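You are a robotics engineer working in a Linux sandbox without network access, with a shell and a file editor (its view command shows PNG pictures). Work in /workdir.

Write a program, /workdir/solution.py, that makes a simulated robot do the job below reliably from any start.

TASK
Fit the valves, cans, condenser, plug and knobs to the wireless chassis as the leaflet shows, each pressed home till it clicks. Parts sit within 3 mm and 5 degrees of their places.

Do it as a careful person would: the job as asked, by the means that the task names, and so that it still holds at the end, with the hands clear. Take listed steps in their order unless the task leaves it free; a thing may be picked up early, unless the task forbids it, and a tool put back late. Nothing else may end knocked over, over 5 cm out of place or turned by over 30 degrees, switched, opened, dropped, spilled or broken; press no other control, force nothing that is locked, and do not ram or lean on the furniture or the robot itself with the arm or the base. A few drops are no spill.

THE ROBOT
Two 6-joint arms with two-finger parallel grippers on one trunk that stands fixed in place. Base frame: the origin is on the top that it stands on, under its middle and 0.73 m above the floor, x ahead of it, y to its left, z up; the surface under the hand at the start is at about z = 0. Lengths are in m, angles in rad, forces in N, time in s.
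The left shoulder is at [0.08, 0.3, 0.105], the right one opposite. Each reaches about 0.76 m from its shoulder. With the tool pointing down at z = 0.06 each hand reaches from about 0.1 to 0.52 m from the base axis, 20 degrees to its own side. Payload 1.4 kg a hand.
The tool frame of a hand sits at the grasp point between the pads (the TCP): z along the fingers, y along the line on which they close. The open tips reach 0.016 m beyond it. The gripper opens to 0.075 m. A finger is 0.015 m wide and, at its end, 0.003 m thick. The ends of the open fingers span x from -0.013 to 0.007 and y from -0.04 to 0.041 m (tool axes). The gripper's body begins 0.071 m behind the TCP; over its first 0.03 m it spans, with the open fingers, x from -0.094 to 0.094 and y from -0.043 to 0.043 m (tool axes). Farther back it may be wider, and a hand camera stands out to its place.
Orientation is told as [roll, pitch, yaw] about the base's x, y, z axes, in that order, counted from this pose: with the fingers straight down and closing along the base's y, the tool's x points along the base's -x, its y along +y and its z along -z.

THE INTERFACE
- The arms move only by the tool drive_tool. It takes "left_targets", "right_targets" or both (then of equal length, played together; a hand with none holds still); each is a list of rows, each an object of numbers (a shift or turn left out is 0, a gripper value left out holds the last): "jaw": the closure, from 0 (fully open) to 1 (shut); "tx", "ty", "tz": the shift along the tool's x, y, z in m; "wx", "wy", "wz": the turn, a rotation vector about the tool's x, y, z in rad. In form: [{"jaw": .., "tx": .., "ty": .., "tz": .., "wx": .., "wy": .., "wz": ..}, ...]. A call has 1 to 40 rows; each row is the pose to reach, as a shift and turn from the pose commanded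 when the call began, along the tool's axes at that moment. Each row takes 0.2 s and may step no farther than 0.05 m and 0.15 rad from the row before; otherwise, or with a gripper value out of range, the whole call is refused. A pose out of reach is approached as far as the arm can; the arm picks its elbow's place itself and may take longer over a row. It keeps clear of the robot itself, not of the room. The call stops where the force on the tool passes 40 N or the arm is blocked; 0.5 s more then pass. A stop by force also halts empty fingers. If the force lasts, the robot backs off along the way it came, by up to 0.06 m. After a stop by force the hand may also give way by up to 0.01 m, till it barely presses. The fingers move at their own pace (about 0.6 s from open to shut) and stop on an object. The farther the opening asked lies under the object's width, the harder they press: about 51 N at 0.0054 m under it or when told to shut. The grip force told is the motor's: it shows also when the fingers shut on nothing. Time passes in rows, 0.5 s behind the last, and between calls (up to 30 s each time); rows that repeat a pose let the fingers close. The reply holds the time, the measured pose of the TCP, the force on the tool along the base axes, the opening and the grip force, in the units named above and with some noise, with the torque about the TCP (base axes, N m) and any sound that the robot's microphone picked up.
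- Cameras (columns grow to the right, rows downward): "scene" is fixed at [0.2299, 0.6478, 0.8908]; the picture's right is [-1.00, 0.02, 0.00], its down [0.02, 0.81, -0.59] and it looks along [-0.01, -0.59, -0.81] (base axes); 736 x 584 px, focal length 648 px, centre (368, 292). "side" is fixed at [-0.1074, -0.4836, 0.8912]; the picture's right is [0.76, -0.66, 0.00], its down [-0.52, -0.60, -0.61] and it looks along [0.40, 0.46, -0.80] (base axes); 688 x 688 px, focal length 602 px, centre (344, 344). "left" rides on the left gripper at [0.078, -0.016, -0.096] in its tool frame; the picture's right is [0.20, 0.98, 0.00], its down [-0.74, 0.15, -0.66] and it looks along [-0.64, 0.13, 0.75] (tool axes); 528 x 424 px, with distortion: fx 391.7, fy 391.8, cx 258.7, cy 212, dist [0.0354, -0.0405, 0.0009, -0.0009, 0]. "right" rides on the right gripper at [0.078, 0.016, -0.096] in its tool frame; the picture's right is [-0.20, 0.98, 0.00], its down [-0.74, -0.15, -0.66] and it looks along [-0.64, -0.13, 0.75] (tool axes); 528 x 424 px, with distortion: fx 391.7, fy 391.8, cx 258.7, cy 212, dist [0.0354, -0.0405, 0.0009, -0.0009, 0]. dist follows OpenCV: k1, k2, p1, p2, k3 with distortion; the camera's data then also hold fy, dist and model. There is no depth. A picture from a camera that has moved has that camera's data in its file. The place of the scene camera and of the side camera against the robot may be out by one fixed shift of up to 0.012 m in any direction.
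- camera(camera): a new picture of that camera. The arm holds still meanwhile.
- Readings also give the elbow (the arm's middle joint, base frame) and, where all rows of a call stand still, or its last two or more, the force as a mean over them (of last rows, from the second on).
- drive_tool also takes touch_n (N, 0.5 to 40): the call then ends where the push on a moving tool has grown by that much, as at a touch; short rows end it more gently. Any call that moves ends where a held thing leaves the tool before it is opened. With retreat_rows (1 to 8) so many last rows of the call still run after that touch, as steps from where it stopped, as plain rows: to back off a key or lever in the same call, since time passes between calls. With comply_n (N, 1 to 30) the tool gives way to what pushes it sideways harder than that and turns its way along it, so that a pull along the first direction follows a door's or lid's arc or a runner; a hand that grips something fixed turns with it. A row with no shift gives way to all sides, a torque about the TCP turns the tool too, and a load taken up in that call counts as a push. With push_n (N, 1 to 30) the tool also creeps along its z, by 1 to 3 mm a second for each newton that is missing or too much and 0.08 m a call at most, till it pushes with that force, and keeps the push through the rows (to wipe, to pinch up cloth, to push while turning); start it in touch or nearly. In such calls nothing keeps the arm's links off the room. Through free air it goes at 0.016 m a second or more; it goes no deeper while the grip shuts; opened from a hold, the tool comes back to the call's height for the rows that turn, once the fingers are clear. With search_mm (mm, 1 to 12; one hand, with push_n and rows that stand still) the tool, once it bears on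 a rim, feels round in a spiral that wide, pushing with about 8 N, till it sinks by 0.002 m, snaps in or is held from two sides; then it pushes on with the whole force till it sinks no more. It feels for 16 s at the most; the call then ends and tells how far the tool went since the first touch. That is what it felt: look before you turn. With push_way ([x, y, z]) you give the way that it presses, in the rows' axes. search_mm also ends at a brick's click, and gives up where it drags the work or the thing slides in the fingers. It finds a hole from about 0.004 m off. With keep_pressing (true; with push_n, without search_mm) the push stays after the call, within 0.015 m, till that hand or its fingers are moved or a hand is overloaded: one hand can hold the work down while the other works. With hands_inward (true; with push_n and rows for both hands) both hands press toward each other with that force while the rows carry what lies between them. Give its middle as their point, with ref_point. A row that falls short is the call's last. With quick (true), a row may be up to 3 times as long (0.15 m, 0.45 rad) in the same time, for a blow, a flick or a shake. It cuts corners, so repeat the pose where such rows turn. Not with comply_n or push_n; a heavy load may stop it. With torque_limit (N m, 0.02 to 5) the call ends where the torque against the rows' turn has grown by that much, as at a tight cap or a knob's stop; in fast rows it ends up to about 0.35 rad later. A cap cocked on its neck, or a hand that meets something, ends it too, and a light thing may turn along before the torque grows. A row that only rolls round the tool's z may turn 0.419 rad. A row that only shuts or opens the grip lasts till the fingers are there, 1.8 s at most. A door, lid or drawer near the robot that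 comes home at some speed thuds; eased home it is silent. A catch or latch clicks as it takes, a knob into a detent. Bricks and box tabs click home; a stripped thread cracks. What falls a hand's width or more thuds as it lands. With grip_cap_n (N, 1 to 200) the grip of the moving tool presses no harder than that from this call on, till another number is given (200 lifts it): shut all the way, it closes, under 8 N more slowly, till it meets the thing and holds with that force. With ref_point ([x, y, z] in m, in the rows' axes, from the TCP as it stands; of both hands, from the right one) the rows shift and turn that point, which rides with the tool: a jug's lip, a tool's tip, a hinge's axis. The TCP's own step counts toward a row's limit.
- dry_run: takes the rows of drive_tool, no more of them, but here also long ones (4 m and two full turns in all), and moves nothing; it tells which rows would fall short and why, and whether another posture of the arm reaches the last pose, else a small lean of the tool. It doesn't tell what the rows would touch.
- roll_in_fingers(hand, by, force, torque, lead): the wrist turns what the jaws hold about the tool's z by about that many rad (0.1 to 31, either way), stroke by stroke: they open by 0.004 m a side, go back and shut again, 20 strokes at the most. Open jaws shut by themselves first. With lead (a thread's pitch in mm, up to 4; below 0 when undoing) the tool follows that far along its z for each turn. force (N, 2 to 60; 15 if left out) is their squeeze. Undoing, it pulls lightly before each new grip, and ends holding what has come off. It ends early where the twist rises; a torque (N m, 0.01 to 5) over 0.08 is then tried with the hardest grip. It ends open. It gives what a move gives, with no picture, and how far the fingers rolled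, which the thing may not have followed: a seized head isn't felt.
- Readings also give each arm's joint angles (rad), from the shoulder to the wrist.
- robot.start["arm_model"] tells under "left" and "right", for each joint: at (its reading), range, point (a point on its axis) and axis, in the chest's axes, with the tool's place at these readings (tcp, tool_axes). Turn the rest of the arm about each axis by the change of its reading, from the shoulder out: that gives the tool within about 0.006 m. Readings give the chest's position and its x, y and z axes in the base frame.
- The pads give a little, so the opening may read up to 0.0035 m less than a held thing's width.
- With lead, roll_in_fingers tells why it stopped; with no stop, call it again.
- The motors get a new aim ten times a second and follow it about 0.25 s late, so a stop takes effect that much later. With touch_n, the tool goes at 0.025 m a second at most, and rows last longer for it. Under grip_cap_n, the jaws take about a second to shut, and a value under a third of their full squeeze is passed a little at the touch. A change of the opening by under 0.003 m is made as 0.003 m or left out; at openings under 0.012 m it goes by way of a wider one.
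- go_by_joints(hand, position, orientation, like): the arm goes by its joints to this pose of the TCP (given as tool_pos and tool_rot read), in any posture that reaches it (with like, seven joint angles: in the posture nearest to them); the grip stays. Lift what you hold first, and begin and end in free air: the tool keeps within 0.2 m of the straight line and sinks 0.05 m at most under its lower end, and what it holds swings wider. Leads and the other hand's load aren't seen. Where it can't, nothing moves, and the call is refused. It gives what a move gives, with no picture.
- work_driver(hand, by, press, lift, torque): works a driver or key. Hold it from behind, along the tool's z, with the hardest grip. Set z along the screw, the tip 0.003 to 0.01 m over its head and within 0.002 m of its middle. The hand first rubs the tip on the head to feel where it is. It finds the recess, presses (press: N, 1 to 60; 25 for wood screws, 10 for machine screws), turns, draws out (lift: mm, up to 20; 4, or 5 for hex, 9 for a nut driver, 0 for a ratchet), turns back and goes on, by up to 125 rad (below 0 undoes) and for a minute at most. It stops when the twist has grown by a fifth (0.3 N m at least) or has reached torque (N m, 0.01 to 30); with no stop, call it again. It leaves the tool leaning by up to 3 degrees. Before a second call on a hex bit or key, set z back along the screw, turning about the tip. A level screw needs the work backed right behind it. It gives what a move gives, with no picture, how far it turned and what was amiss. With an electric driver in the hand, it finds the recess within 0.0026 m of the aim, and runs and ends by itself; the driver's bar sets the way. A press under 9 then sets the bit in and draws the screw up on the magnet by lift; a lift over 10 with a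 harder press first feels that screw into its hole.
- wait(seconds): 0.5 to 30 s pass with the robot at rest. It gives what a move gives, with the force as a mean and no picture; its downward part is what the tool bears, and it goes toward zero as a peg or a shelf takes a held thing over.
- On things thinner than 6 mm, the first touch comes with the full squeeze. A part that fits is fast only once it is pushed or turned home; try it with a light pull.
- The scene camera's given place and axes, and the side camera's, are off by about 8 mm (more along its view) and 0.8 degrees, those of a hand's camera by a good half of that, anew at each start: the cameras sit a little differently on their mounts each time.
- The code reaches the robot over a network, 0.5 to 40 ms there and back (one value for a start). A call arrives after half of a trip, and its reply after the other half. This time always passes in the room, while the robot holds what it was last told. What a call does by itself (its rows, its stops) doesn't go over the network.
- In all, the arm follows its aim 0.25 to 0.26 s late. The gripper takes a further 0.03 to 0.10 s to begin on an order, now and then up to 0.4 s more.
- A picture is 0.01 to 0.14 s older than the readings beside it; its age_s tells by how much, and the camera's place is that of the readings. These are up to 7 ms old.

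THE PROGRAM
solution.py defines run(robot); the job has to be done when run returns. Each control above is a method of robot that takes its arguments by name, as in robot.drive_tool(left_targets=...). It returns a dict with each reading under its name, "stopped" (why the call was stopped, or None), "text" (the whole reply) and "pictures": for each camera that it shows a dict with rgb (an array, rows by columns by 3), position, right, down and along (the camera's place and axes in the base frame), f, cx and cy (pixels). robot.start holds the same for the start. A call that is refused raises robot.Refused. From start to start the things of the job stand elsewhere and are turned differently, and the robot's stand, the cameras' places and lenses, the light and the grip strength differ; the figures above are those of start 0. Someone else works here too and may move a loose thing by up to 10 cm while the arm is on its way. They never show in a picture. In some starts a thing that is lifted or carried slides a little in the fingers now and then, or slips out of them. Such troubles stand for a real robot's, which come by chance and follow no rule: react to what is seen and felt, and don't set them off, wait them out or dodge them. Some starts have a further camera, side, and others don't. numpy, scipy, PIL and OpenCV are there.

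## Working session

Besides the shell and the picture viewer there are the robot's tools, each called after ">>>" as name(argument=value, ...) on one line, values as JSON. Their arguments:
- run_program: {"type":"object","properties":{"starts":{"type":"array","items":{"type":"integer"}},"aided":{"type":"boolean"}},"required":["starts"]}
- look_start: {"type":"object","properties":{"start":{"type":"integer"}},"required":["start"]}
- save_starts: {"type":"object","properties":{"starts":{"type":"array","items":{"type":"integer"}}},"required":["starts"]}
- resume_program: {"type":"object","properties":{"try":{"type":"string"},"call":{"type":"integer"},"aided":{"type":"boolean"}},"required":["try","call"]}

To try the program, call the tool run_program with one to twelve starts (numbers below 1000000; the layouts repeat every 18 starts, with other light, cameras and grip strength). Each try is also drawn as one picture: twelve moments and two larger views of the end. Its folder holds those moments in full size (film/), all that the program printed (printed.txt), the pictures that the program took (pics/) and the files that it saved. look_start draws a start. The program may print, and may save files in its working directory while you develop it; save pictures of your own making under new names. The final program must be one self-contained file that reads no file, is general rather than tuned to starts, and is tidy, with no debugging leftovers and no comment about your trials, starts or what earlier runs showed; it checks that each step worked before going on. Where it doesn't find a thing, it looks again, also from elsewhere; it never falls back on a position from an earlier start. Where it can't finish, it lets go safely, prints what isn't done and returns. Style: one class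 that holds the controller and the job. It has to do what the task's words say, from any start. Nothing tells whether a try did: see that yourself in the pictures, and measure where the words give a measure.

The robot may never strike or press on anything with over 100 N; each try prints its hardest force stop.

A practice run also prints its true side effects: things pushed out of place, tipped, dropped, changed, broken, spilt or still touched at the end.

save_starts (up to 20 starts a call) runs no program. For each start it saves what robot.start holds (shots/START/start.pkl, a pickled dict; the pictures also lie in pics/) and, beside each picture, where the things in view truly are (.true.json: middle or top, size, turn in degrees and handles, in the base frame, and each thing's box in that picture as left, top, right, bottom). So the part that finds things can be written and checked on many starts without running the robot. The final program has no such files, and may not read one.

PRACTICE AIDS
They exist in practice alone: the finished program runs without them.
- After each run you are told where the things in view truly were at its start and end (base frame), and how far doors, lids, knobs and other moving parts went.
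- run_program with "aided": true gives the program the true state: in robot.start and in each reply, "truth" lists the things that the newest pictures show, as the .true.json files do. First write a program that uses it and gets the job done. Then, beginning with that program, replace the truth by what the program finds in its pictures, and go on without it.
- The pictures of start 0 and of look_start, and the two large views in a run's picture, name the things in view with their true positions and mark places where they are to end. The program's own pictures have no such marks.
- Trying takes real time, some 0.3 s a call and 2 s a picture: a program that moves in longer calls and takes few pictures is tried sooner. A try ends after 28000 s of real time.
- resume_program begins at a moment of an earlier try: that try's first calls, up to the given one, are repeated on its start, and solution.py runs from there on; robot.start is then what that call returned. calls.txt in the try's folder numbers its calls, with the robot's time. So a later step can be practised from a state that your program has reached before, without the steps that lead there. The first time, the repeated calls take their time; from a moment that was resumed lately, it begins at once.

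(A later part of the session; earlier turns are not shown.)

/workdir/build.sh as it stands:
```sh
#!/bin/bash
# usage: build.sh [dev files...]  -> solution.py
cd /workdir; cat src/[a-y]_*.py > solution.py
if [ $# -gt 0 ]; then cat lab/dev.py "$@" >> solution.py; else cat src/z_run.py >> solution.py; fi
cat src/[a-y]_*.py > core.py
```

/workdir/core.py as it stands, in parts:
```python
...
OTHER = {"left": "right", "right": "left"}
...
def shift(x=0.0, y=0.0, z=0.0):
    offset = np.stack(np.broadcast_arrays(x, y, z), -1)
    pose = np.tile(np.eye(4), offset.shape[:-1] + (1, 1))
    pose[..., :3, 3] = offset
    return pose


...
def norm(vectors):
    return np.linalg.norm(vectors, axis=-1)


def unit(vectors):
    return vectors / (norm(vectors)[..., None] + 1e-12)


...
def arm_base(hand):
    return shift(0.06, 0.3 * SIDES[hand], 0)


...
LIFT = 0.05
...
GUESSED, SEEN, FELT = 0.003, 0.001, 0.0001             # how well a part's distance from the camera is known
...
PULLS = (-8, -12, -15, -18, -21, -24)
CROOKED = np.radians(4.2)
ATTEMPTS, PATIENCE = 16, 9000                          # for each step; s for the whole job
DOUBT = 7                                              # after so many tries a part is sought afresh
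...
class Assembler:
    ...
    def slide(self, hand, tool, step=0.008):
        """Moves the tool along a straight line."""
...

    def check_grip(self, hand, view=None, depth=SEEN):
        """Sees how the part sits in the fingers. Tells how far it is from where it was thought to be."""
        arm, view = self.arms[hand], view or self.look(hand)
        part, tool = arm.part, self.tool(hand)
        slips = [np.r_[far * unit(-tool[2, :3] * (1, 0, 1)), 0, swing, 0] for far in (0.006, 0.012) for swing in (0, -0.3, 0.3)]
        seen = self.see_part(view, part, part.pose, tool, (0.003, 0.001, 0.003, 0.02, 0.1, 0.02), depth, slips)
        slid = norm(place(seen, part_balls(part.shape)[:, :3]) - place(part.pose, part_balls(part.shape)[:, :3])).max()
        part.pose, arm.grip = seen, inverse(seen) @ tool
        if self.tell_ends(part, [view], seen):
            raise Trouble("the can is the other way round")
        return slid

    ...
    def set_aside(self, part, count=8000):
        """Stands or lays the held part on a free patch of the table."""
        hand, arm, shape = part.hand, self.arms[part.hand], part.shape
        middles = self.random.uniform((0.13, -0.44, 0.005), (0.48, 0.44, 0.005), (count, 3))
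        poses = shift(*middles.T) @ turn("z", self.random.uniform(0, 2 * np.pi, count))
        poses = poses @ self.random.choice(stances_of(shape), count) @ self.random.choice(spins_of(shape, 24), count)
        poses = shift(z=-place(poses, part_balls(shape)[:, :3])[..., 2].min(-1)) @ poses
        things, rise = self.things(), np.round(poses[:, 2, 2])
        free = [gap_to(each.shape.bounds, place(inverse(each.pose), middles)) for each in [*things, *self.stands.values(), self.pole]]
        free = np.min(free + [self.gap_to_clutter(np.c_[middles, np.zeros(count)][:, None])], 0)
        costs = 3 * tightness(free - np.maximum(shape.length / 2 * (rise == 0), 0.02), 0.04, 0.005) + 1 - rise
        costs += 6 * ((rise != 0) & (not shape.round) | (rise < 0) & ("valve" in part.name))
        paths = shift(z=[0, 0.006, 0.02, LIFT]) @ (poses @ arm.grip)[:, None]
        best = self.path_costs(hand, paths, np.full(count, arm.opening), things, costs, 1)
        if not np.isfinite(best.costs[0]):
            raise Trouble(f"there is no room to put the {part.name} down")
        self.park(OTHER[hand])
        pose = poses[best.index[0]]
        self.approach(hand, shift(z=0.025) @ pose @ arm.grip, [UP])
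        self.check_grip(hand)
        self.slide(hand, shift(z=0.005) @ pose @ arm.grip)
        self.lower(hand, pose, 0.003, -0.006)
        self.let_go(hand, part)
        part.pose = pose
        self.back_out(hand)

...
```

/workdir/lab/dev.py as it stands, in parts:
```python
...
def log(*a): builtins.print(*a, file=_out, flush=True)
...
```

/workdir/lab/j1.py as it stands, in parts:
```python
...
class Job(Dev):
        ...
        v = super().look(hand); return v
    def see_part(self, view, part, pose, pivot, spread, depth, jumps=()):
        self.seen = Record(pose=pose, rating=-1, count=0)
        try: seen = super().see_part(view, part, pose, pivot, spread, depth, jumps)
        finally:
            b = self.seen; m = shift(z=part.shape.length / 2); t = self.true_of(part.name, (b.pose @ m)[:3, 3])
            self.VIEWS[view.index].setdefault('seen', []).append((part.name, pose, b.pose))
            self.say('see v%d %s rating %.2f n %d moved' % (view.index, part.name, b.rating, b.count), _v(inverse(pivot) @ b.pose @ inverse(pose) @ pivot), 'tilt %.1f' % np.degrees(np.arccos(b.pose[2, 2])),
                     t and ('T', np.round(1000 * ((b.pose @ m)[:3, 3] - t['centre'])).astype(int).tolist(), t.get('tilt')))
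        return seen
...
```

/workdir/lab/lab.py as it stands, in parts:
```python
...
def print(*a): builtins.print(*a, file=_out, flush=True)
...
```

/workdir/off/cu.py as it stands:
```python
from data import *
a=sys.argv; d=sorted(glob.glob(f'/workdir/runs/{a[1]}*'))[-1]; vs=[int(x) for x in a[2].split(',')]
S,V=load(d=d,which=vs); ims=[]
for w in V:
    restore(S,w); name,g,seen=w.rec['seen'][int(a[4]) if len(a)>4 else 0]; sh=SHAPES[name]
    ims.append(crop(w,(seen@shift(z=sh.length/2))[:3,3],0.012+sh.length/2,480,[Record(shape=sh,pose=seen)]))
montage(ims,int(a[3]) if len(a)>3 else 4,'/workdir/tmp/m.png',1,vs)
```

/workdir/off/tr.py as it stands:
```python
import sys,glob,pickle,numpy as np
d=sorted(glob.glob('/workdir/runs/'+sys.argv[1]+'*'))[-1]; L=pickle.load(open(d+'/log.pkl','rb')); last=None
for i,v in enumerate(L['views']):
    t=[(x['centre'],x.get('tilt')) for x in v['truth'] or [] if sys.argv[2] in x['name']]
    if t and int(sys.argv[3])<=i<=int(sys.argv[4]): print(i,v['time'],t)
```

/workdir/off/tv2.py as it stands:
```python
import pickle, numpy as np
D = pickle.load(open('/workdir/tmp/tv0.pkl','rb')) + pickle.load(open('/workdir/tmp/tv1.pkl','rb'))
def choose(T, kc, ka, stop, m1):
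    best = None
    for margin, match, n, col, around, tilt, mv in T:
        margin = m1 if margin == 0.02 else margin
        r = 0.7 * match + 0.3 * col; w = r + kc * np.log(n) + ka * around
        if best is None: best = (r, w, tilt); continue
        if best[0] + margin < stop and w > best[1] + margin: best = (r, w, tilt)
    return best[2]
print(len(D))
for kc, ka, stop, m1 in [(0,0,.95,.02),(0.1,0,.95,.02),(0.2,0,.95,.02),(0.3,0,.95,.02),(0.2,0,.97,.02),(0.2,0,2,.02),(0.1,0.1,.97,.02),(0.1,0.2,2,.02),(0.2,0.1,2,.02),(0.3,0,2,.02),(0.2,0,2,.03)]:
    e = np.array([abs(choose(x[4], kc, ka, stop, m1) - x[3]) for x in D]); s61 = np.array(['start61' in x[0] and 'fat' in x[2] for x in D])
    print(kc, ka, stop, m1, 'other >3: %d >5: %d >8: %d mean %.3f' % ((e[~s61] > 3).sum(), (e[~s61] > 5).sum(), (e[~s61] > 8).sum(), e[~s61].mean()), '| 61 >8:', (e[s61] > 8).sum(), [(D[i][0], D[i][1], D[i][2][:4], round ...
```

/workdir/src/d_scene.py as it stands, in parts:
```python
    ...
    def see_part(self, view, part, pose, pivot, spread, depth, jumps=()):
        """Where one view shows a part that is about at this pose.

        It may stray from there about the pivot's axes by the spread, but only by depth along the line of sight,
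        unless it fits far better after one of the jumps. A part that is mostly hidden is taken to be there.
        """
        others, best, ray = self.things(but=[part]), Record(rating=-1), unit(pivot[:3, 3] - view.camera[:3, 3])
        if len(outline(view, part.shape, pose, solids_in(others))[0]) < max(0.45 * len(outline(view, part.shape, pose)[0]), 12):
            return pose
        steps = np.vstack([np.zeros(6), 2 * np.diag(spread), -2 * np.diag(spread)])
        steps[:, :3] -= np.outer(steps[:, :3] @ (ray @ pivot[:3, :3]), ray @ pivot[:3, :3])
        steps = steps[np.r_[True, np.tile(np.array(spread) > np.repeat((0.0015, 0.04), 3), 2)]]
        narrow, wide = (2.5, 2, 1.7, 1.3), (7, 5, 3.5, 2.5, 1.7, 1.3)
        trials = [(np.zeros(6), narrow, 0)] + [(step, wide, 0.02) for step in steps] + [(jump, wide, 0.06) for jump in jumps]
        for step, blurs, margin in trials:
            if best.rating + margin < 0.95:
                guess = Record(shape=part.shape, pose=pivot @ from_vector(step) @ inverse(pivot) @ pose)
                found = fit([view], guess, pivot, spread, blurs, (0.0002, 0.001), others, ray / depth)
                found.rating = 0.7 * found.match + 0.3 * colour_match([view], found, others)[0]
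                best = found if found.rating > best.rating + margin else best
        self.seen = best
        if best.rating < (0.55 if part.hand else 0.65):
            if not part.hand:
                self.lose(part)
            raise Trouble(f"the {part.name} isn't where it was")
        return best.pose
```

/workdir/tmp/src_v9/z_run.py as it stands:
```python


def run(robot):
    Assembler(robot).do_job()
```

```bash
cd /workdir && cat >> off/tv2.py <<'E'
e = np.array([choose(x[4], .15, 0, .97, .02) - x[3] for x in D])
print([(D[i][0][-5:], D[i][1], D[i][2][:4], round(e[i])) for i in np.flatnonzero(np.abs(e) > 3.5) if not ('start61' in D[i][0] and 'fat' in D[i][2]) and not ('start46' in D[i][0] and 'plug' in D[i][2])])
E
python3 off/tv2.py | tail -1; grep "see v\(7[0-9]\|8[0-2]\) " runs/032_start39/out.txt | cut -c1-170; cd off;  OMP_NUM_THREADS=1 python3 cu.py 032_start39 73,74,75,76 4
```

```text
[('art39', 75, 'cond', 13), ('art39', 76, 'cond', 17), ('art78', 186, 'fat ', 4), ('art82', 244, 'slim', 5), ('art82', 262, 'fat ', 5), ('art52', 188, 'plug', 4), ('art81', 279, 'plug', 4)]
 519.6   659 c190     see v73 condenser rating 0.89 n 199 moved [-1.4 -0.9 1.5 mm | 0.2 -0.0 -0.0 deg] tilt 100.9 ('T', [2, 2, 1], 101)
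 523.6   662 c193     see v74 condenser rating 0.89 n 215 moved [0.1 -0.6 0.3 mm | 0.1 -0.3 -0.0 deg] tilt 100.6 ('T', [2, 1, 1], 101)
 534.3   671 c201    see v75 condenser rating 0.91 n 156 moved [1.8 -1.5 4.7 mm | 1.1 13.4 0.6 deg] tilt 114.7 ('T', [2, 1, -5], 102)
 543.6   684 c203    see v76 condenser rating 0.79 n 153 moved [-0.5 0.1 0.6 mm | 0.2 -0.1 -0.0 deg] tilt 59.1 ('T', [-3, 5, -3], 47)
 551.2   692 c206     see v77 condenser rating 0.95 n 258 moved [-6.9 2.3 -4.7 mm | -1.1 -12.2 -0.0 deg] tilt 47.0 ('T', [-7, -1, 0], 47)
 554.8   696 c208     see v78 condenser rating 0.96 n 251 moved [-0.4 -0.3 -0.4 mm | -0.7 -0.0 -0.0 deg] tilt 46.8 ('T', [-6, -2, 0], 47)
 569.5   711 c216    see v79 condenser rating 0.96 n 285 moved [0.7 -0.0 -0.6 mm | -0.0 0.3 -0.1 deg] tilt 46.4 ('T', [-7, -2, 1], 46)
 573.2   715 c217    see v80 condenser rating 0.91 n 280 moved [-0.5 0.1 0.9 mm | 0.1 0.4 -0.1 deg] tilt 1.0 ('T', [-6, -3, 0], 1)
 579.4   722 c222    see v81 condenser rating 0.91 n 280 moved [0.0 0.0 -0.1 mm | 0.0 -0.0 -0.1 deg] tilt 1.1 ('T', [-6, -2, 2], 1)
 592.2   738 c233     see v82 condenser rating 0.90 n 240 moved [-0.0 -0.0 -0.0 mm | -0.1 -0.2 -0.0 deg] tilt 0.8 ('T', [-5, -1, 0], 1)
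 592.2   738 c233     see v82 condenser rating 0.90 n 241 moved [0.0 -0.4 0.3 mm | 0.1 -0.0 0.0 deg] tilt 0.8 ('T', [-6, -1, 1], 1)
```

View /workdir/tmp/m.png

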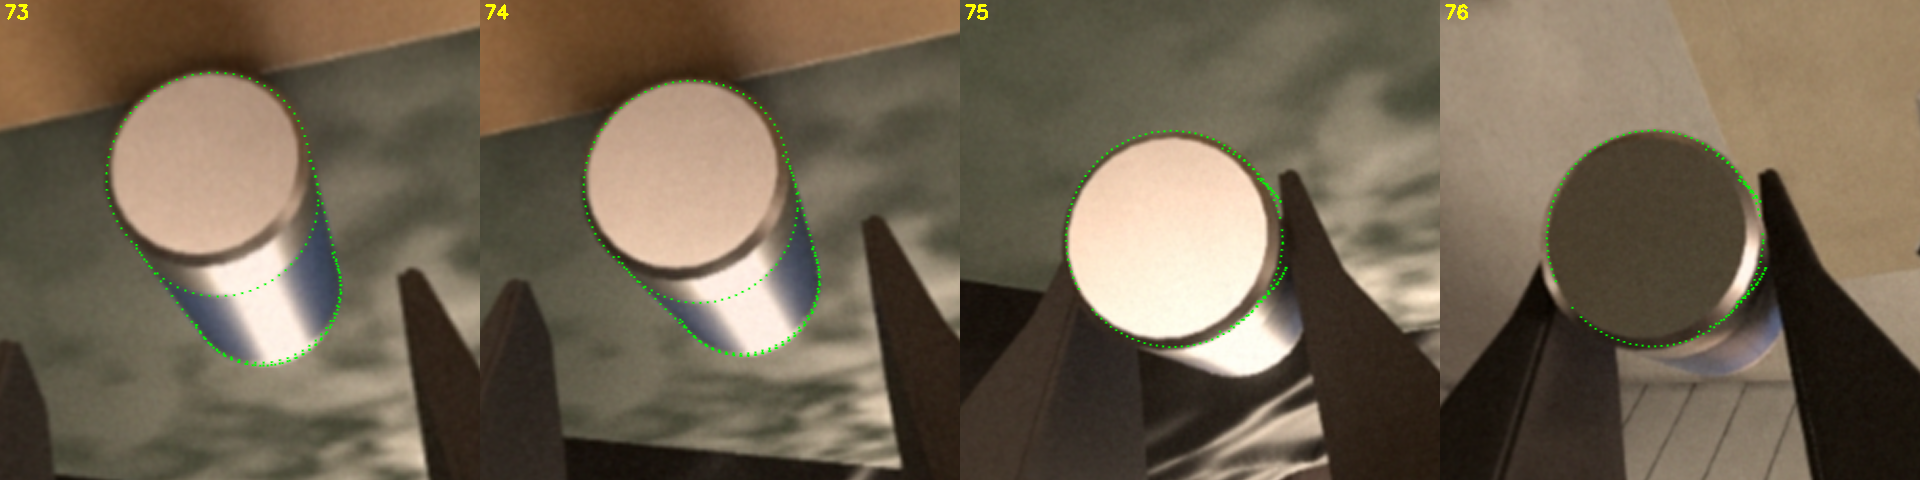

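```bash
cd /workdir && python3 - <<'E'
import sys; sys.path.insert(0,'/workdir/lab'); from ed import *
sub('d_', "def see_part(self, view, part, pose, pivot, spread, depth, jumps=()):", "def see_part(self, view, part, pose, pivot, spread, depth, jumps=(), least=RECOGNISED):")
sub('d_', "Record(rating=-1), unit(pivot", "Record(rating=0, worth=-1), unit(pivot")
sub('d_', "if best.rating + margin < 0.95:", "if best.rating + margin < 0.97:")
sub('d_', """                best = found if found.rating > best.rating + margin else best
""", """                found.worth = found.rating + 0.15 * np.log(found.count)
                best = found if found.worth > best.worth + margin else best
""")
sub('d_', "if best.rating < (0.55 if part.hand else 0.65):", "if best.rating < least:")
sub('b_x', "CROOKED = np.radians(4.2)\n", "RECOGNISED = 0.7                                       # the least rating of a part that is seen as it should be\nCROOKED = np.radians(4.2)\n")
sub('f_', "def check_grip(self, hand, view=None, depth=SEEN):", "def check_grip(self, hand, view=None, depth=SEEN, least=RECOGNISED):")
sub('f_', "0.02, 0.1, 0.02), depth, slips)", "0.02, 0.1, 0.02), depth, slips, least)")
sub('f_', """        self.check_grip(hand)
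        self.slide(hand, shift(z=0.005) @ pose @ arm.grip)""", """        self.check_grip(hand, least=0)
        self.slide(hand, shift(z=0.005) @ pose @ arm.grip)""")
E
sed -i 's/def see_part(self, view, part, pose, pivot, spread, depth, jumps=()):/def see_part(self, view, part, pose, pivot, spread, depth, *more):/; s/super().see_part(view, part, pose, pivot, spread, depth, jumps)/super().see_part(view, part, pose, pivot, spread, depth, *more)/' lab/j1.py
awk '$1>740 && $1<1480' runs/034_start82/out.txt | grep -v "MB \|chassis off\|nudge\|settle\|BACK_OUT\|jaws\|see v" | cut -c1-230 | head -90
```

```text
 749.5  1061 c274    accept red valve rating 0.94 [0.2085 0.2762 0.0161] tilt 90 votes 0.0 moved 2.2
 749.5  1065 c274   plan red valve right pass cost 9.3 (-70, 6) w 25.8 (20, 47)
 749.5  1065 c274   CLEAR_WAY red valve
 749.5  1073 c274   PICK red valve
 766.7  1082 c276    TAKE right red valve
 788.7  1098 c289  TROUBLE Trouble('a pose was out of reach') drive:1051 < slide:1210 < take:1781 < pick:1819 < work_on:2056
 788.7  1098 c289  RECOVER
 796.0  1103 c294  WORK_ON red valve
 796.0  1103 c294   INSPECT red valve
 818.2  1118 c300    accept red valve rating 0.92 [0.2095 0.2757 0.016 ] tilt 90 votes 0.0 moved 1.1
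 818.2  1123 c300   plan red valve right pass cost 10.0 (-80, 14) w 25.8 (20, 47)
 818.2  1123 c300   CLEAR_WAY red valve
 818.2  1133 c300   PICK red valve
 833.9  1141 c301    TAKE right red valve
 851.5  1153 c311  TROUBLE Trouble('a pose was out of reach') drive:1051 < slide:1210 < take:1781 < pick:1819 < work_on:2056
 851.5  1153 c311  RECOVER
 856.9  1156 c315  WORK_ON red valve
 856.9  1156 c315   INSPECT red valve
 882.2  1172 c322    accept red valve rating 0.94 [0.2087 0.2758 0.016 ] tilt 90 votes 0.0 moved 0.8
 882.2  1177 c322   plan red valve left ASIDE cost 11.4 (100, 0) w 25.8 None
 882.2  1177 c322   CLEAR_WAY red valve
 882.2  1185 c322   PICK red valve
 882.2  1185 c322    TAKE left red valve
 909.0  1201 c331  TROUBLE Trouble('a pose was out of reach') drive:1051 < slide:1210 < take:1783 < pick:1819 < work_on:2056
 909.0  1201 c331  RECOVER
 914.7  1205 c335  WORK_ON red valve
 914.7  1205 c335   INSPECT red valve
 938.3  1221 c341    accept red valve rating 0.93 [0.2091 0.276  0.016 ] tilt 90 votes 0.0 moved 0.4
 938.3  1228 c341   plan red valve left ASIDE cost 13.2 (100, 0) w 25.8 None
 938.3  1228 c341   CLEAR_WAY red valve
 938.3  1238 c341   PICK red valve
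 938.3  1238 c341    TAKE left red valve
 963.7  1253 c349  TROUBLE Trouble('a pose was out of reach') drive:1051 < slide:1210 < take:1783 < pick:1819 < work_on:2056
 963.7  1253 c349  RECOVER
 969.3  1257 c353  WORK_ON red valve
 969.3  1257 c353   INSPECT red valve
 992.1  1271 c359    accept red valve rating 0.93 [0.209  0.2761 0.016 ] tilt 90 votes 0.0 moved 0.2
 992.1  1275 c359   plan red valve left ASIDE cost 14.8 (100, 0) w 25.8 None
 992.1  1275 c359   CLEAR_WAY red valve
 992.1  1285 c359   PICK red valve
 992.1  1285 c359    TAKE left red valve
1019.1  1301 c369  TROUBLE Trouble('a pose was out of reach') drive:1051 < slide:1210 < take:1783 < pick:1819 < work_on:2056
1019.1  1301 c369  RECOVER
1024.8  1305 c373  WORK_ON red valve
1024.8  1305 c373   SEEK red valve
1199.0  1414 c420    accept grey valve rating 0.87 [0.4312 0.4094 0.0441] tilt 0 votes 0.0 moved 0.6
1199.0  1414 c420    accept slim glass valve rating 0.93 [0.2342 0.3841 0.0223] tilt 107 votes 0.0 moved 0.3
1199.0  1415 c420    accept fat glass valve rating 0.91 [0.374  0.3372 0.0304] tilt 91 votes 0.0 moved 1.1
1199.0  1415 c420    accept plug rating 0.92 [ 0.3083 -0.2686  0.0171] tilt 85 votes 0.0 moved 0.6
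1199.0  1416 c420    accept brown knob rating 0.89 [ 0.2959 -0.225   0.0201] tilt 0 votes 0.0 moved 0.7
1199.0  1416 c420    FIND_PARTS
1199.0  1422 c420     accept red valve rating 0.92 [0.2092 0.2753 0.0162] tilt 90 votes 0.0 
1199.0  1422 c420  WORK_ON red valve
1199.0  1422 c420   INSPECT red valve
1227.1  1439 c426    accept red valve rating 0.94 [0.2081 0.2755 0.016 ] tilt 90 votes 0.0 moved 1.2
1227.1  1443 c426   plan red valve left ASIDE cost 15.8 (100, 0) w 25.8 None
1227.1  1443 c426   CLEAR_WAY red valve
1227.1  1451 c426    SHOVE_CLEAR red valve
1259.1  1472 c436  WORK_ON red valve
1259.1  1472 c436   INSPECT red valve
1272.0  1482 c440    accept red valve rating 0.95 [0.2089 0.2888 0.0161] tilt 89 votes 0.0 moved 0.8
1272.0  1490 c440   plan red valve left ASIDE cost 7.2 (80, 54) w 32.0 None
1272.0  1490 c440   CLEAR_WAY red valve
1272.0  1491 c440   PICK red valve
1272.0  1491 c440    TAKE left red valve
1301.4  1514 c454   plan red valve left ASIDE cost 6.3 (80, 54) w 31.9 None
1301.4  1514 c454   SET_ASIDE red valve
1310.6  1524 c457    LOWER left
1318.3  1530 c462  WORK_ON red valve
1318.3  1530 c462   INSPECT red valve
1335.9  1542 c467    accept red valve rating 0.95 [0.4544 0.2221 0.016 ] tilt 90 votes 0.0 moved 4.0
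1335.9  1547 c467   plan red valve left ASIDE cost 6.0 (90, 7) w 26.1 None
1335.9  1547 c467   CLEAR_WAY red valve
1335.9  1548 c467   PICK red valve
1335.9  1548 c467    TAKE left red valve
1363.1  1568 c478   plan red valve left ASIDE cost 6.0 (90, 8) w 26.6 None
1363.1  1568 c478   SET_ASIDE red valve
1371.5  1576 c481    LOWER left
1379.5  1582 c486  WORK_ON red valve
1379.5  1582 c486   INSPECT red valve
1394.1  1591 c490    accept red valve rating 0.95 [0.4448 0.1773 0.016 ] tilt 90 votes 0.0 moved 1.9
1394.1  1597 c490   plan red valve left ASIDE cost 6.0 (-90, 12) w 25.8 None
1394.1  1597 c490   CLEAR_WAY red valve
1394.1  1598 c490   PICK red valve
1394.1  1598 c490    TAKE left red valve
1421.3  1617 c503   plan red valve left ASIDE cost 6.0 (-90, 12) w 26.3 None
1421.3  1617 c503   SET_ASIDE red valve
1431.4  1628 c507    LOWER left
1442.4  1637 c515  WORK_ON red valve
1442.4  1637 c515   INSPECT red valve
```

View /workdir/runs/034_start82/film.png

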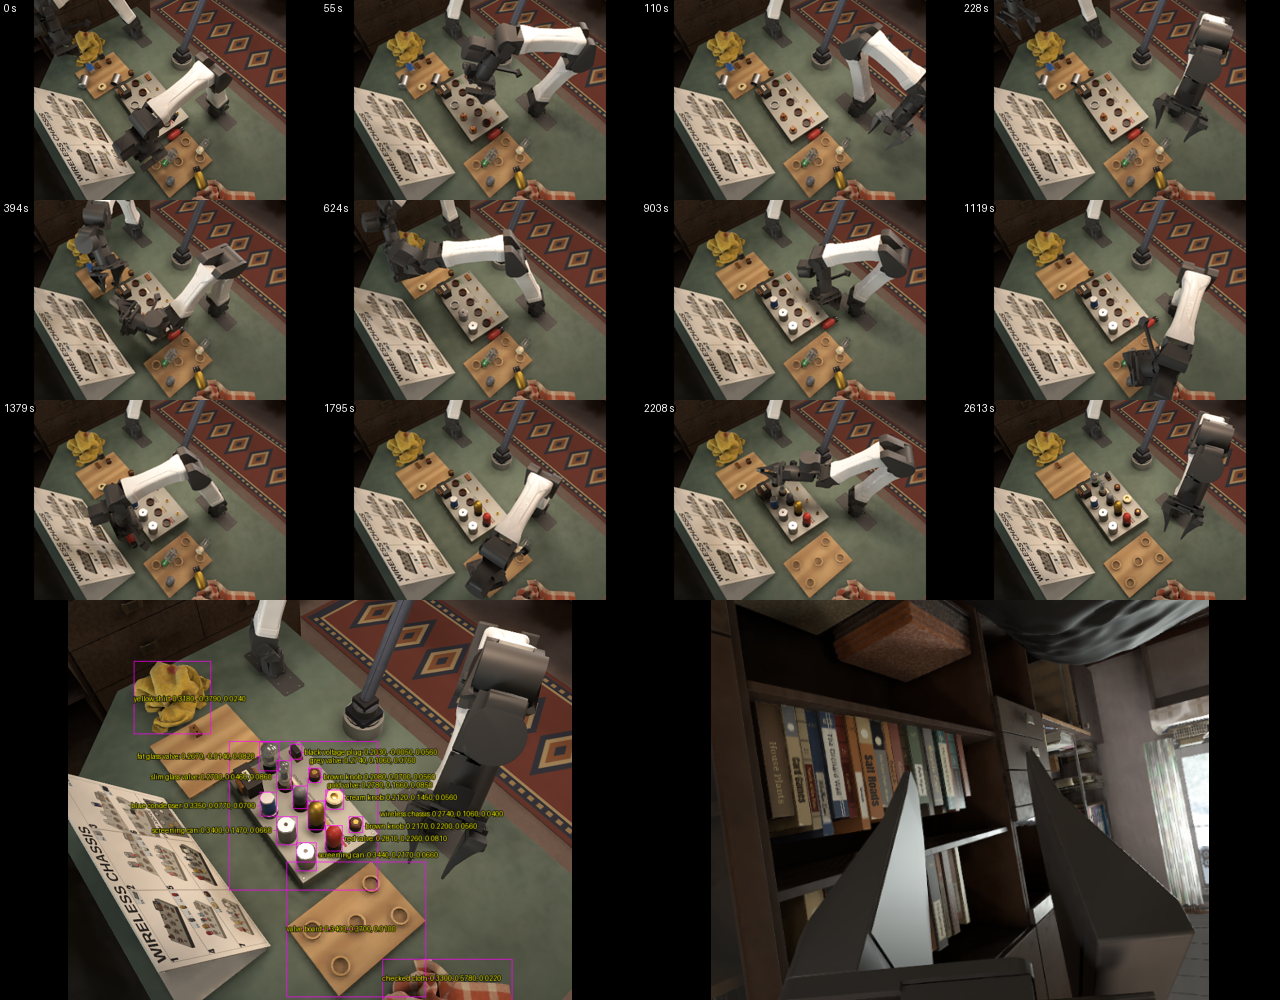

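```bash
cd /workdir && for r in 034_start82 033_start64 032_start46; do echo == $r; grep "plan red\|plan gold\|TROUBLE\|SHOVE\|MOVE_AS\|accept red\|accept gold" runs/$r/out.txt | cut -c1-130 | awk '$1>700' | tail -n +$([ $r = 034_start82 ] && echo 26 || echo 1) | head -24; done; echo; for d in runs/03[2-4]_*; do echo -n "$(basename $d) "; grep "WORK_ON" $d/out.txt | awk '{$1=$2=$3=$4=""; print}' | uniq -c | awk '$1>2{printf "%s x%s; ", $2, $1}'; echo; done
```

```text
== 034_start82
1394.1  1591 c490    accept red valve rating 0.95 [0.4448 0.1773 0.016 ] tilt 90 votes 0.0 moved 1.9
1394.1  1597 c490   plan red valve left ASIDE cost 6.0 (-90, 12) w 25.8 None
1421.3  1617 c503   plan red valve left ASIDE cost 6.0 (-90, 12) w 26.3 None
1462.0  1654 c521    accept red valve rating 0.93 [ 0.1554 -0.1068  0.016 ] tilt 90 votes 0.0 moved 0.8
1462.0  1663 c521   plan red valve right pass cost 1.5 (-90, 12) w 25.8 (10, 57)
1486.0  1681 c531   plan red valve right pass cost 1.5 (-90, 12) w 26.3 (20, 47)
1522.6  1717 c548   plan red valve left put cost 0.0 (18, 47) w 31.6 None
1585.0  1784 c586    accept gold valve rating 0.91 [0.3375 0.4664 0.0213] tilt 100 votes 0.0 moved 1.1
1585.0  1799 c586   plan gold valve left pass cost 4.0 (100, 6) w 25.8 (30, 62)
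1611.8  1820 c598   plan gold valve left pass cost 4.0 (100, 6) w 26.6 (30, 62)
1644.5  1852 c613   plan gold valve right ASIDE cost 6.0 (28, 62) w 34.4 None
1683.3  1881 c627    accept gold valve rating 0.92 [ 0.1775 -0.1287  0.0431] tilt 0 votes 0.0 moved 0.3
1683.3  1891 c627   plan gold valve left put cost 0.0 (20, 47) w 34.0 None
1724.2  1915 c646   plan gold valve left put cost 0.0 (19, 44) w 33.7 None
== 033_start64
 754.3  1170 c267    accept red valve rating 0.92 [0.287  0.2746 0.0161] tilt 89 votes 0.0 moved 1.2
 754.3  1175 c267   plan red valve left ASIDE cost 22.6 (90, 7) w 25.8 None
 754.3  1180 c267    SHOVE_CLEAR red valve
 824.0  1225 c286    accept red valve rating 0.93 [0.2067 0.2766 0.016 ] tilt 90 votes 0.0 moved 1.5
 824.0  1236 c286   plan red valve right pass cost 7.7 (-70, 6) w 25.8 (20, 47)
 859.3  1264 c296  TROUBLE Trouble('a pose was out of reach') drive:1044 < slide:1203 < take:1767 < pick:1805 < work_on:2039
 884.4  1279 c306    accept red valve rating 0.92 [0.2063 0.2771 0.0161] tilt 89 votes 0.0 moved 0.6
 884.4  1284 c306   plan red valve right pass cost 9.7 (-70, 6) w 25.8 (20, 47)
 924.7  1316 c319  TROUBLE Trouble('a pose was out of reach') drive:1044 < slide:1203 < take:1767 < pick:1805 < work_on:2039
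 950.6  1337 c329    accept red valve rating 0.93 [0.2069 0.2769 0.0161] tilt 89 votes 0.0 moved 0.6
 950.6  1342 c329   plan red valve left ASIDE cost 19.4 (90, 2) w 25.8 None
 950.6  1353 c329    SHOVE_CLEAR red valve
1015.8  1411 c349    accept red valve rating 0.93 [0.2072 0.2892 0.0162] tilt 88 votes 0.0 moved 1.8
1015.8  1417 c349   plan red valve left ASIDE cost 7.1 (80, 59) w 32.0 None
1046.8  1457 c362   plan red valve left ASIDE cost 6.4 (79, 58) w 31.5 None
1108.0  1519 c385    accept red valve rating 0.94 [ 0.1395 -0.1228  0.016 ] tilt 90 votes 0.0 moved 5.3
1108.0  1526 c385   plan red valve right pass cost 1.6 (-90, 12) w 25.8 (10, 57)
1146.9  1567 c400   plan red valve right pass cost 1.6 (-90, 11) w 26.3 (20, 47)
1188.0  1627 c417   plan red valve left put cost 0.0 (19, 46) w 32.5 None
1241.1  1709 c447    accept gold valve rating 0.89 [0.3349 0.467  0.0211] tilt 100 votes 0.0 moved 0.8
1241.1  1719 c447   plan gold valve left pass cost 3.9 (100, 6) w 25.8 (30, 62)
1269.4  1748 c460   plan gold valve left pass cost 3.8 (100, 6) w 26.3 (30, 62)
1307.0  1802 c478   plan gold valve right put cost 2.8 (28, 61) w 34.5 None
== 032_start46
 729.8   876 c282    accept red valve rating 0.94 [0.2078 0.2912 0.016 ] tilt 89 votes 0.0 moved 0.9
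 729.8   881 c282   plan red valve left ASIDE cost 7.2 (80, 54) w 32.0 None
 760.4   908 c297   plan red valve left ASIDE cost 6.3 (81, 54) w 32.4 None
 802.1   947 c317    accept red valve rating 0.93 [ 0.1522 -0.1033  0.016 ] tilt 90 votes 0.0 moved 3.7
 802.1   955 c317   plan red valve right pass cost 1.5 (90, 7) w 26.1 (10, 57)
 826.0   974 c327   plan red valve right pass cost 1.6 (88, 8) w 27.0 (10, 57)
 867.4  1021 c349   plan red valve left put cost 0.0 (9, 57) w 31.9 None
 928.8  1097 c388    accept gold valve rating 0.87 [0.3355 0.4685 0.0213] tilt 100 votes 0.0 moved 0.5
 928.8  1103 c388   plan gold valve left pass cost 4.0 (100, 6) w 25.8 (30, 62)
 959.6  1134 c403   plan gold valve left pass cost 4.0 (101, 7) w 26.5 (30, 62)
 996.5  1178 c423   plan gold valve right put cost 2.5 (30, 61) w 33.5 None
1579.3  1873 c765  TROUBLE Trouble("the plug didn't click") put_in:1989 < work_on:2041
1662.7  1998 c834  TROUBLE Trouble("the plug didn't click") put_in:1989 < work_on:2041
1751.7  2130 c908  TROUBLE Trouble("the plug didn't click") put_in:1989 < work_on:2041
1853.8  2211 c945  TROUBLE Trouble("the plug isn't where it was") see_part:1572 < see_part:2138 < see_loose:1752 < take:1761 < pic

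032_start36 gold x3; 
032_start37 
032_start39 
032_start42 
032_start45 cream x3; 
032_start46 red x4; plug x7; 
032_start48 can x3; 
032_start52 condenser x3; plug x3; 
033_start56 
033_start58 
033_start59 
033_start61 
033_start62 can x3; red x3; 
033_start64 red x6; 
033_start65 
033_start66 
033_start67 can x3; 
033_start68 
033_start69 
033_start71 can x3; 
034_start58 slim x3; 
034_start61 fat x5; 
034_start68 brown x9; 
034_start69 
034_start72 
034_start73 
034_start74 
034_start75 
034_start78 can x4; 
034_start81 can x6; 
034_start82 can x3; red x12; 
034_start88 
```

```bash
cd /workdir && python3 - <<'E'
import sys; sys.path.insert(0,'/workdir/lab'); from ed import *
sub('f_', '''"""Stands or lays the held part on a free patch of the table."""''', '''"""Stands or lays the held part on a free patch of the table; if it has been troublesome, where both hands reach."""''')
sub('f_', '''        paths = shift(z=[0, 0.006, 0.02, LIFT]) @ (poses @ arm.grip)[:, None]
''', '''        costs += min(part.visits, 3) * np.clip((norm(middles - arm_base(OTHER[hand])[:3, 3]) - 0.4) / 0.15, 0, 1)
        paths = shift(z=[0, 0.006, 0.02, LIFT]) @ (poses @ arm.grip)[:, None]
''')
sub('b_x', "ATTEMPTS, PATIENCE = 16, 9000", "ATTEMPTS, PATIENCE = 25, 9000")
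E
awk '$1<1130' runs/034_start81/out.txt | grep -v "MB \|chassis off\|nudge\|settle\|BACK_OUT\|jaws\|see v\|against\|LOWER\|STANCE" | cut -c1-200 | grep -i "can\|SEEK\|FIND" | head -70; python3 off/tr.py 034_start81 can 0 200 | awk '{$1=$2=""; print}' | uniq | cut -c1-120 | tail -42 | head -30
```

```text
 229.9   204 c68   FIND_PARTS
 229.9   355 c68    accept can rating 0.90 [ 0.4236 -0.2351  0.0277] tilt 117 votes 0.6 
 229.9   498 c68   accept can rating 0.89 [ 0.4233 -0.2351  0.0277] tilt 117 votes 1.2 moved 0.3
 318.7   573 c85   FIND_PARTS
 318.7   597 c85  WORK_ON can
 318.7   597 c85   INSPECT can
 345.2   613 c89    accept can rating 0.89 [ 0.4243 -0.236   0.0278] tilt 117 votes 2.0 moved 1.3
 345.2   620 c89   plan can right pass cost 1.7 (-120, 11) w 38.0 (20, 42)
 345.2   620 c89   PICK can
 345.2   620 c89    TAKE right can
 372.8   646 c102   plan can right pass cost 1.8 (-118, 12) w 38.4 (20, 37)
 372.8   646 c102   PASS_ON can
 381.5   656 c104    TAKE left can
 412.3   693 c121   plan can left put cost 0.1 (20, 36) w 38.0 None
 412.3   693 c121   PUT_IN can can
 437.9   725 c137    SET_UPRIGHT left can
 446.8   739 c143    FINAL can ('TRUE', [0.0, 0.0, 0.0], 0, 0.04, 325)
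 449.6   741 c144  WORK_ON can
 449.6   741 c144   SEEK can
 616.6   861 c191    FIND_PARTS
 616.6   876 c191     accept can rating 0.81 [ 0.5378 -0.4402  0.0192] tilt 90 votes 0.9 
 616.6   876 c191  WORK_ON can
 616.6   876 c191   INSPECT can
 645.6   895 c195    accept can rating 0.85 [ 0.5389 -0.4401  0.0191] tilt 90 votes 1.2 moved 1.1
 645.6   909 c195   plan can right pass cost 4.0 (-80, 9) w 38.0 (20, 42)
 645.6   909 c195   PICK can
 645.6   909 c195    TAKE right can
 687.0   937 c217   LOSE can right
 690.3   939 c219  WORK_ON can
 690.3   939 c219   SEEK can
 707.7   952 c224    FIND_PARTS
 758.6   991 c237    FIND_PARTS
 989.4  1161 c298    FIND_PARTS
 989.4  1175 c298  TROUBLE Trouble("the can wasn't found") seek:1537 < work_on:2051
1007.1  1184 c301  WORK_ON can
1007.1  1184 c301   SEEK can
  [([0.429, -0.225, 0.029], 116), ([0.548, -0.427, 0.019], 90)]
  [([0.433, -0.225, 0.128], 115), ([0.548, -0.427, 0.019], 90)]
  [([0.278, 0.068, 0.157], 71), ([0.548, -0.427, 0.019], 90)]
  [([0.277, 0.068, 0.157], 71), ([0.548, -0.427, 0.019], 90)]
  [([0.277, 0.068, 0.16], 71), ([0.548, -0.427, 0.019], 90)]
  [([0.393, 0.07, 0.156], 0), ([0.548, -0.427, 0.019], 90)]
  [([0.393, 0.069, 0.11], 0), ([0.548, -0.427, 0.019], 90)]
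  [([0.394, 0.07, 0.078], 0), ([0.548, -0.427, 0.019], 90)]
  [([0.393, 0.07, 0.067], 1), ([0.548, -0.427, 0.019], 90)]
  [([0.393, 0.07, 0.066], 0), ([0.548, -0.427, 0.019], 90)]
  [([0.393, 0.07, 0.066], 0), ([0.606, -0.415, 0.026], 180)]
  [([0.393, 0.07, 0.066], 0), ([0.607, -0.416, 0.114], 180)]
  [([0.393, 0.07, 0.066], 0), ([0.288, -0.087, 0.23], 85)]
  [([0.393, 0.07, 0.066], 0), ([0.287, -0.087, 0.23], 85)]
  [([0.393, 0.07, 0.066], 0), ([0.287, -0.087, 0.231], 85)]
  [([0.393, 0.07, 0.066], 0), ([0.394, 0.0, 0.144], 0)]
  [([0.393, 0.07, 0.066], 0), ([0.393, -0.001, 0.107], 1)]
  [([0.393, 0.07, 0.066], 0), ([0.393, 0.0, 0.079], 0)]
  [([0.393, 0.07, 0.066], 0), ([0.393, 0.0, 0.067], 0)]
  [([0.393, 0.07, 0.066], 0), ([0.393, 0.0, 0.066], 0)]
```

```bash
cd /workdir && ./build.sh lab/j1.py && python3 -c "import ast;ast.parse(open('solution.py').read())" && mkdir -p tmp/src_v10 && cp src/*.py tmp/src_v10/ && df -h /workdir | tail -1
```

```text
/dev/vda        252G  8.5G   73G  11% /
```

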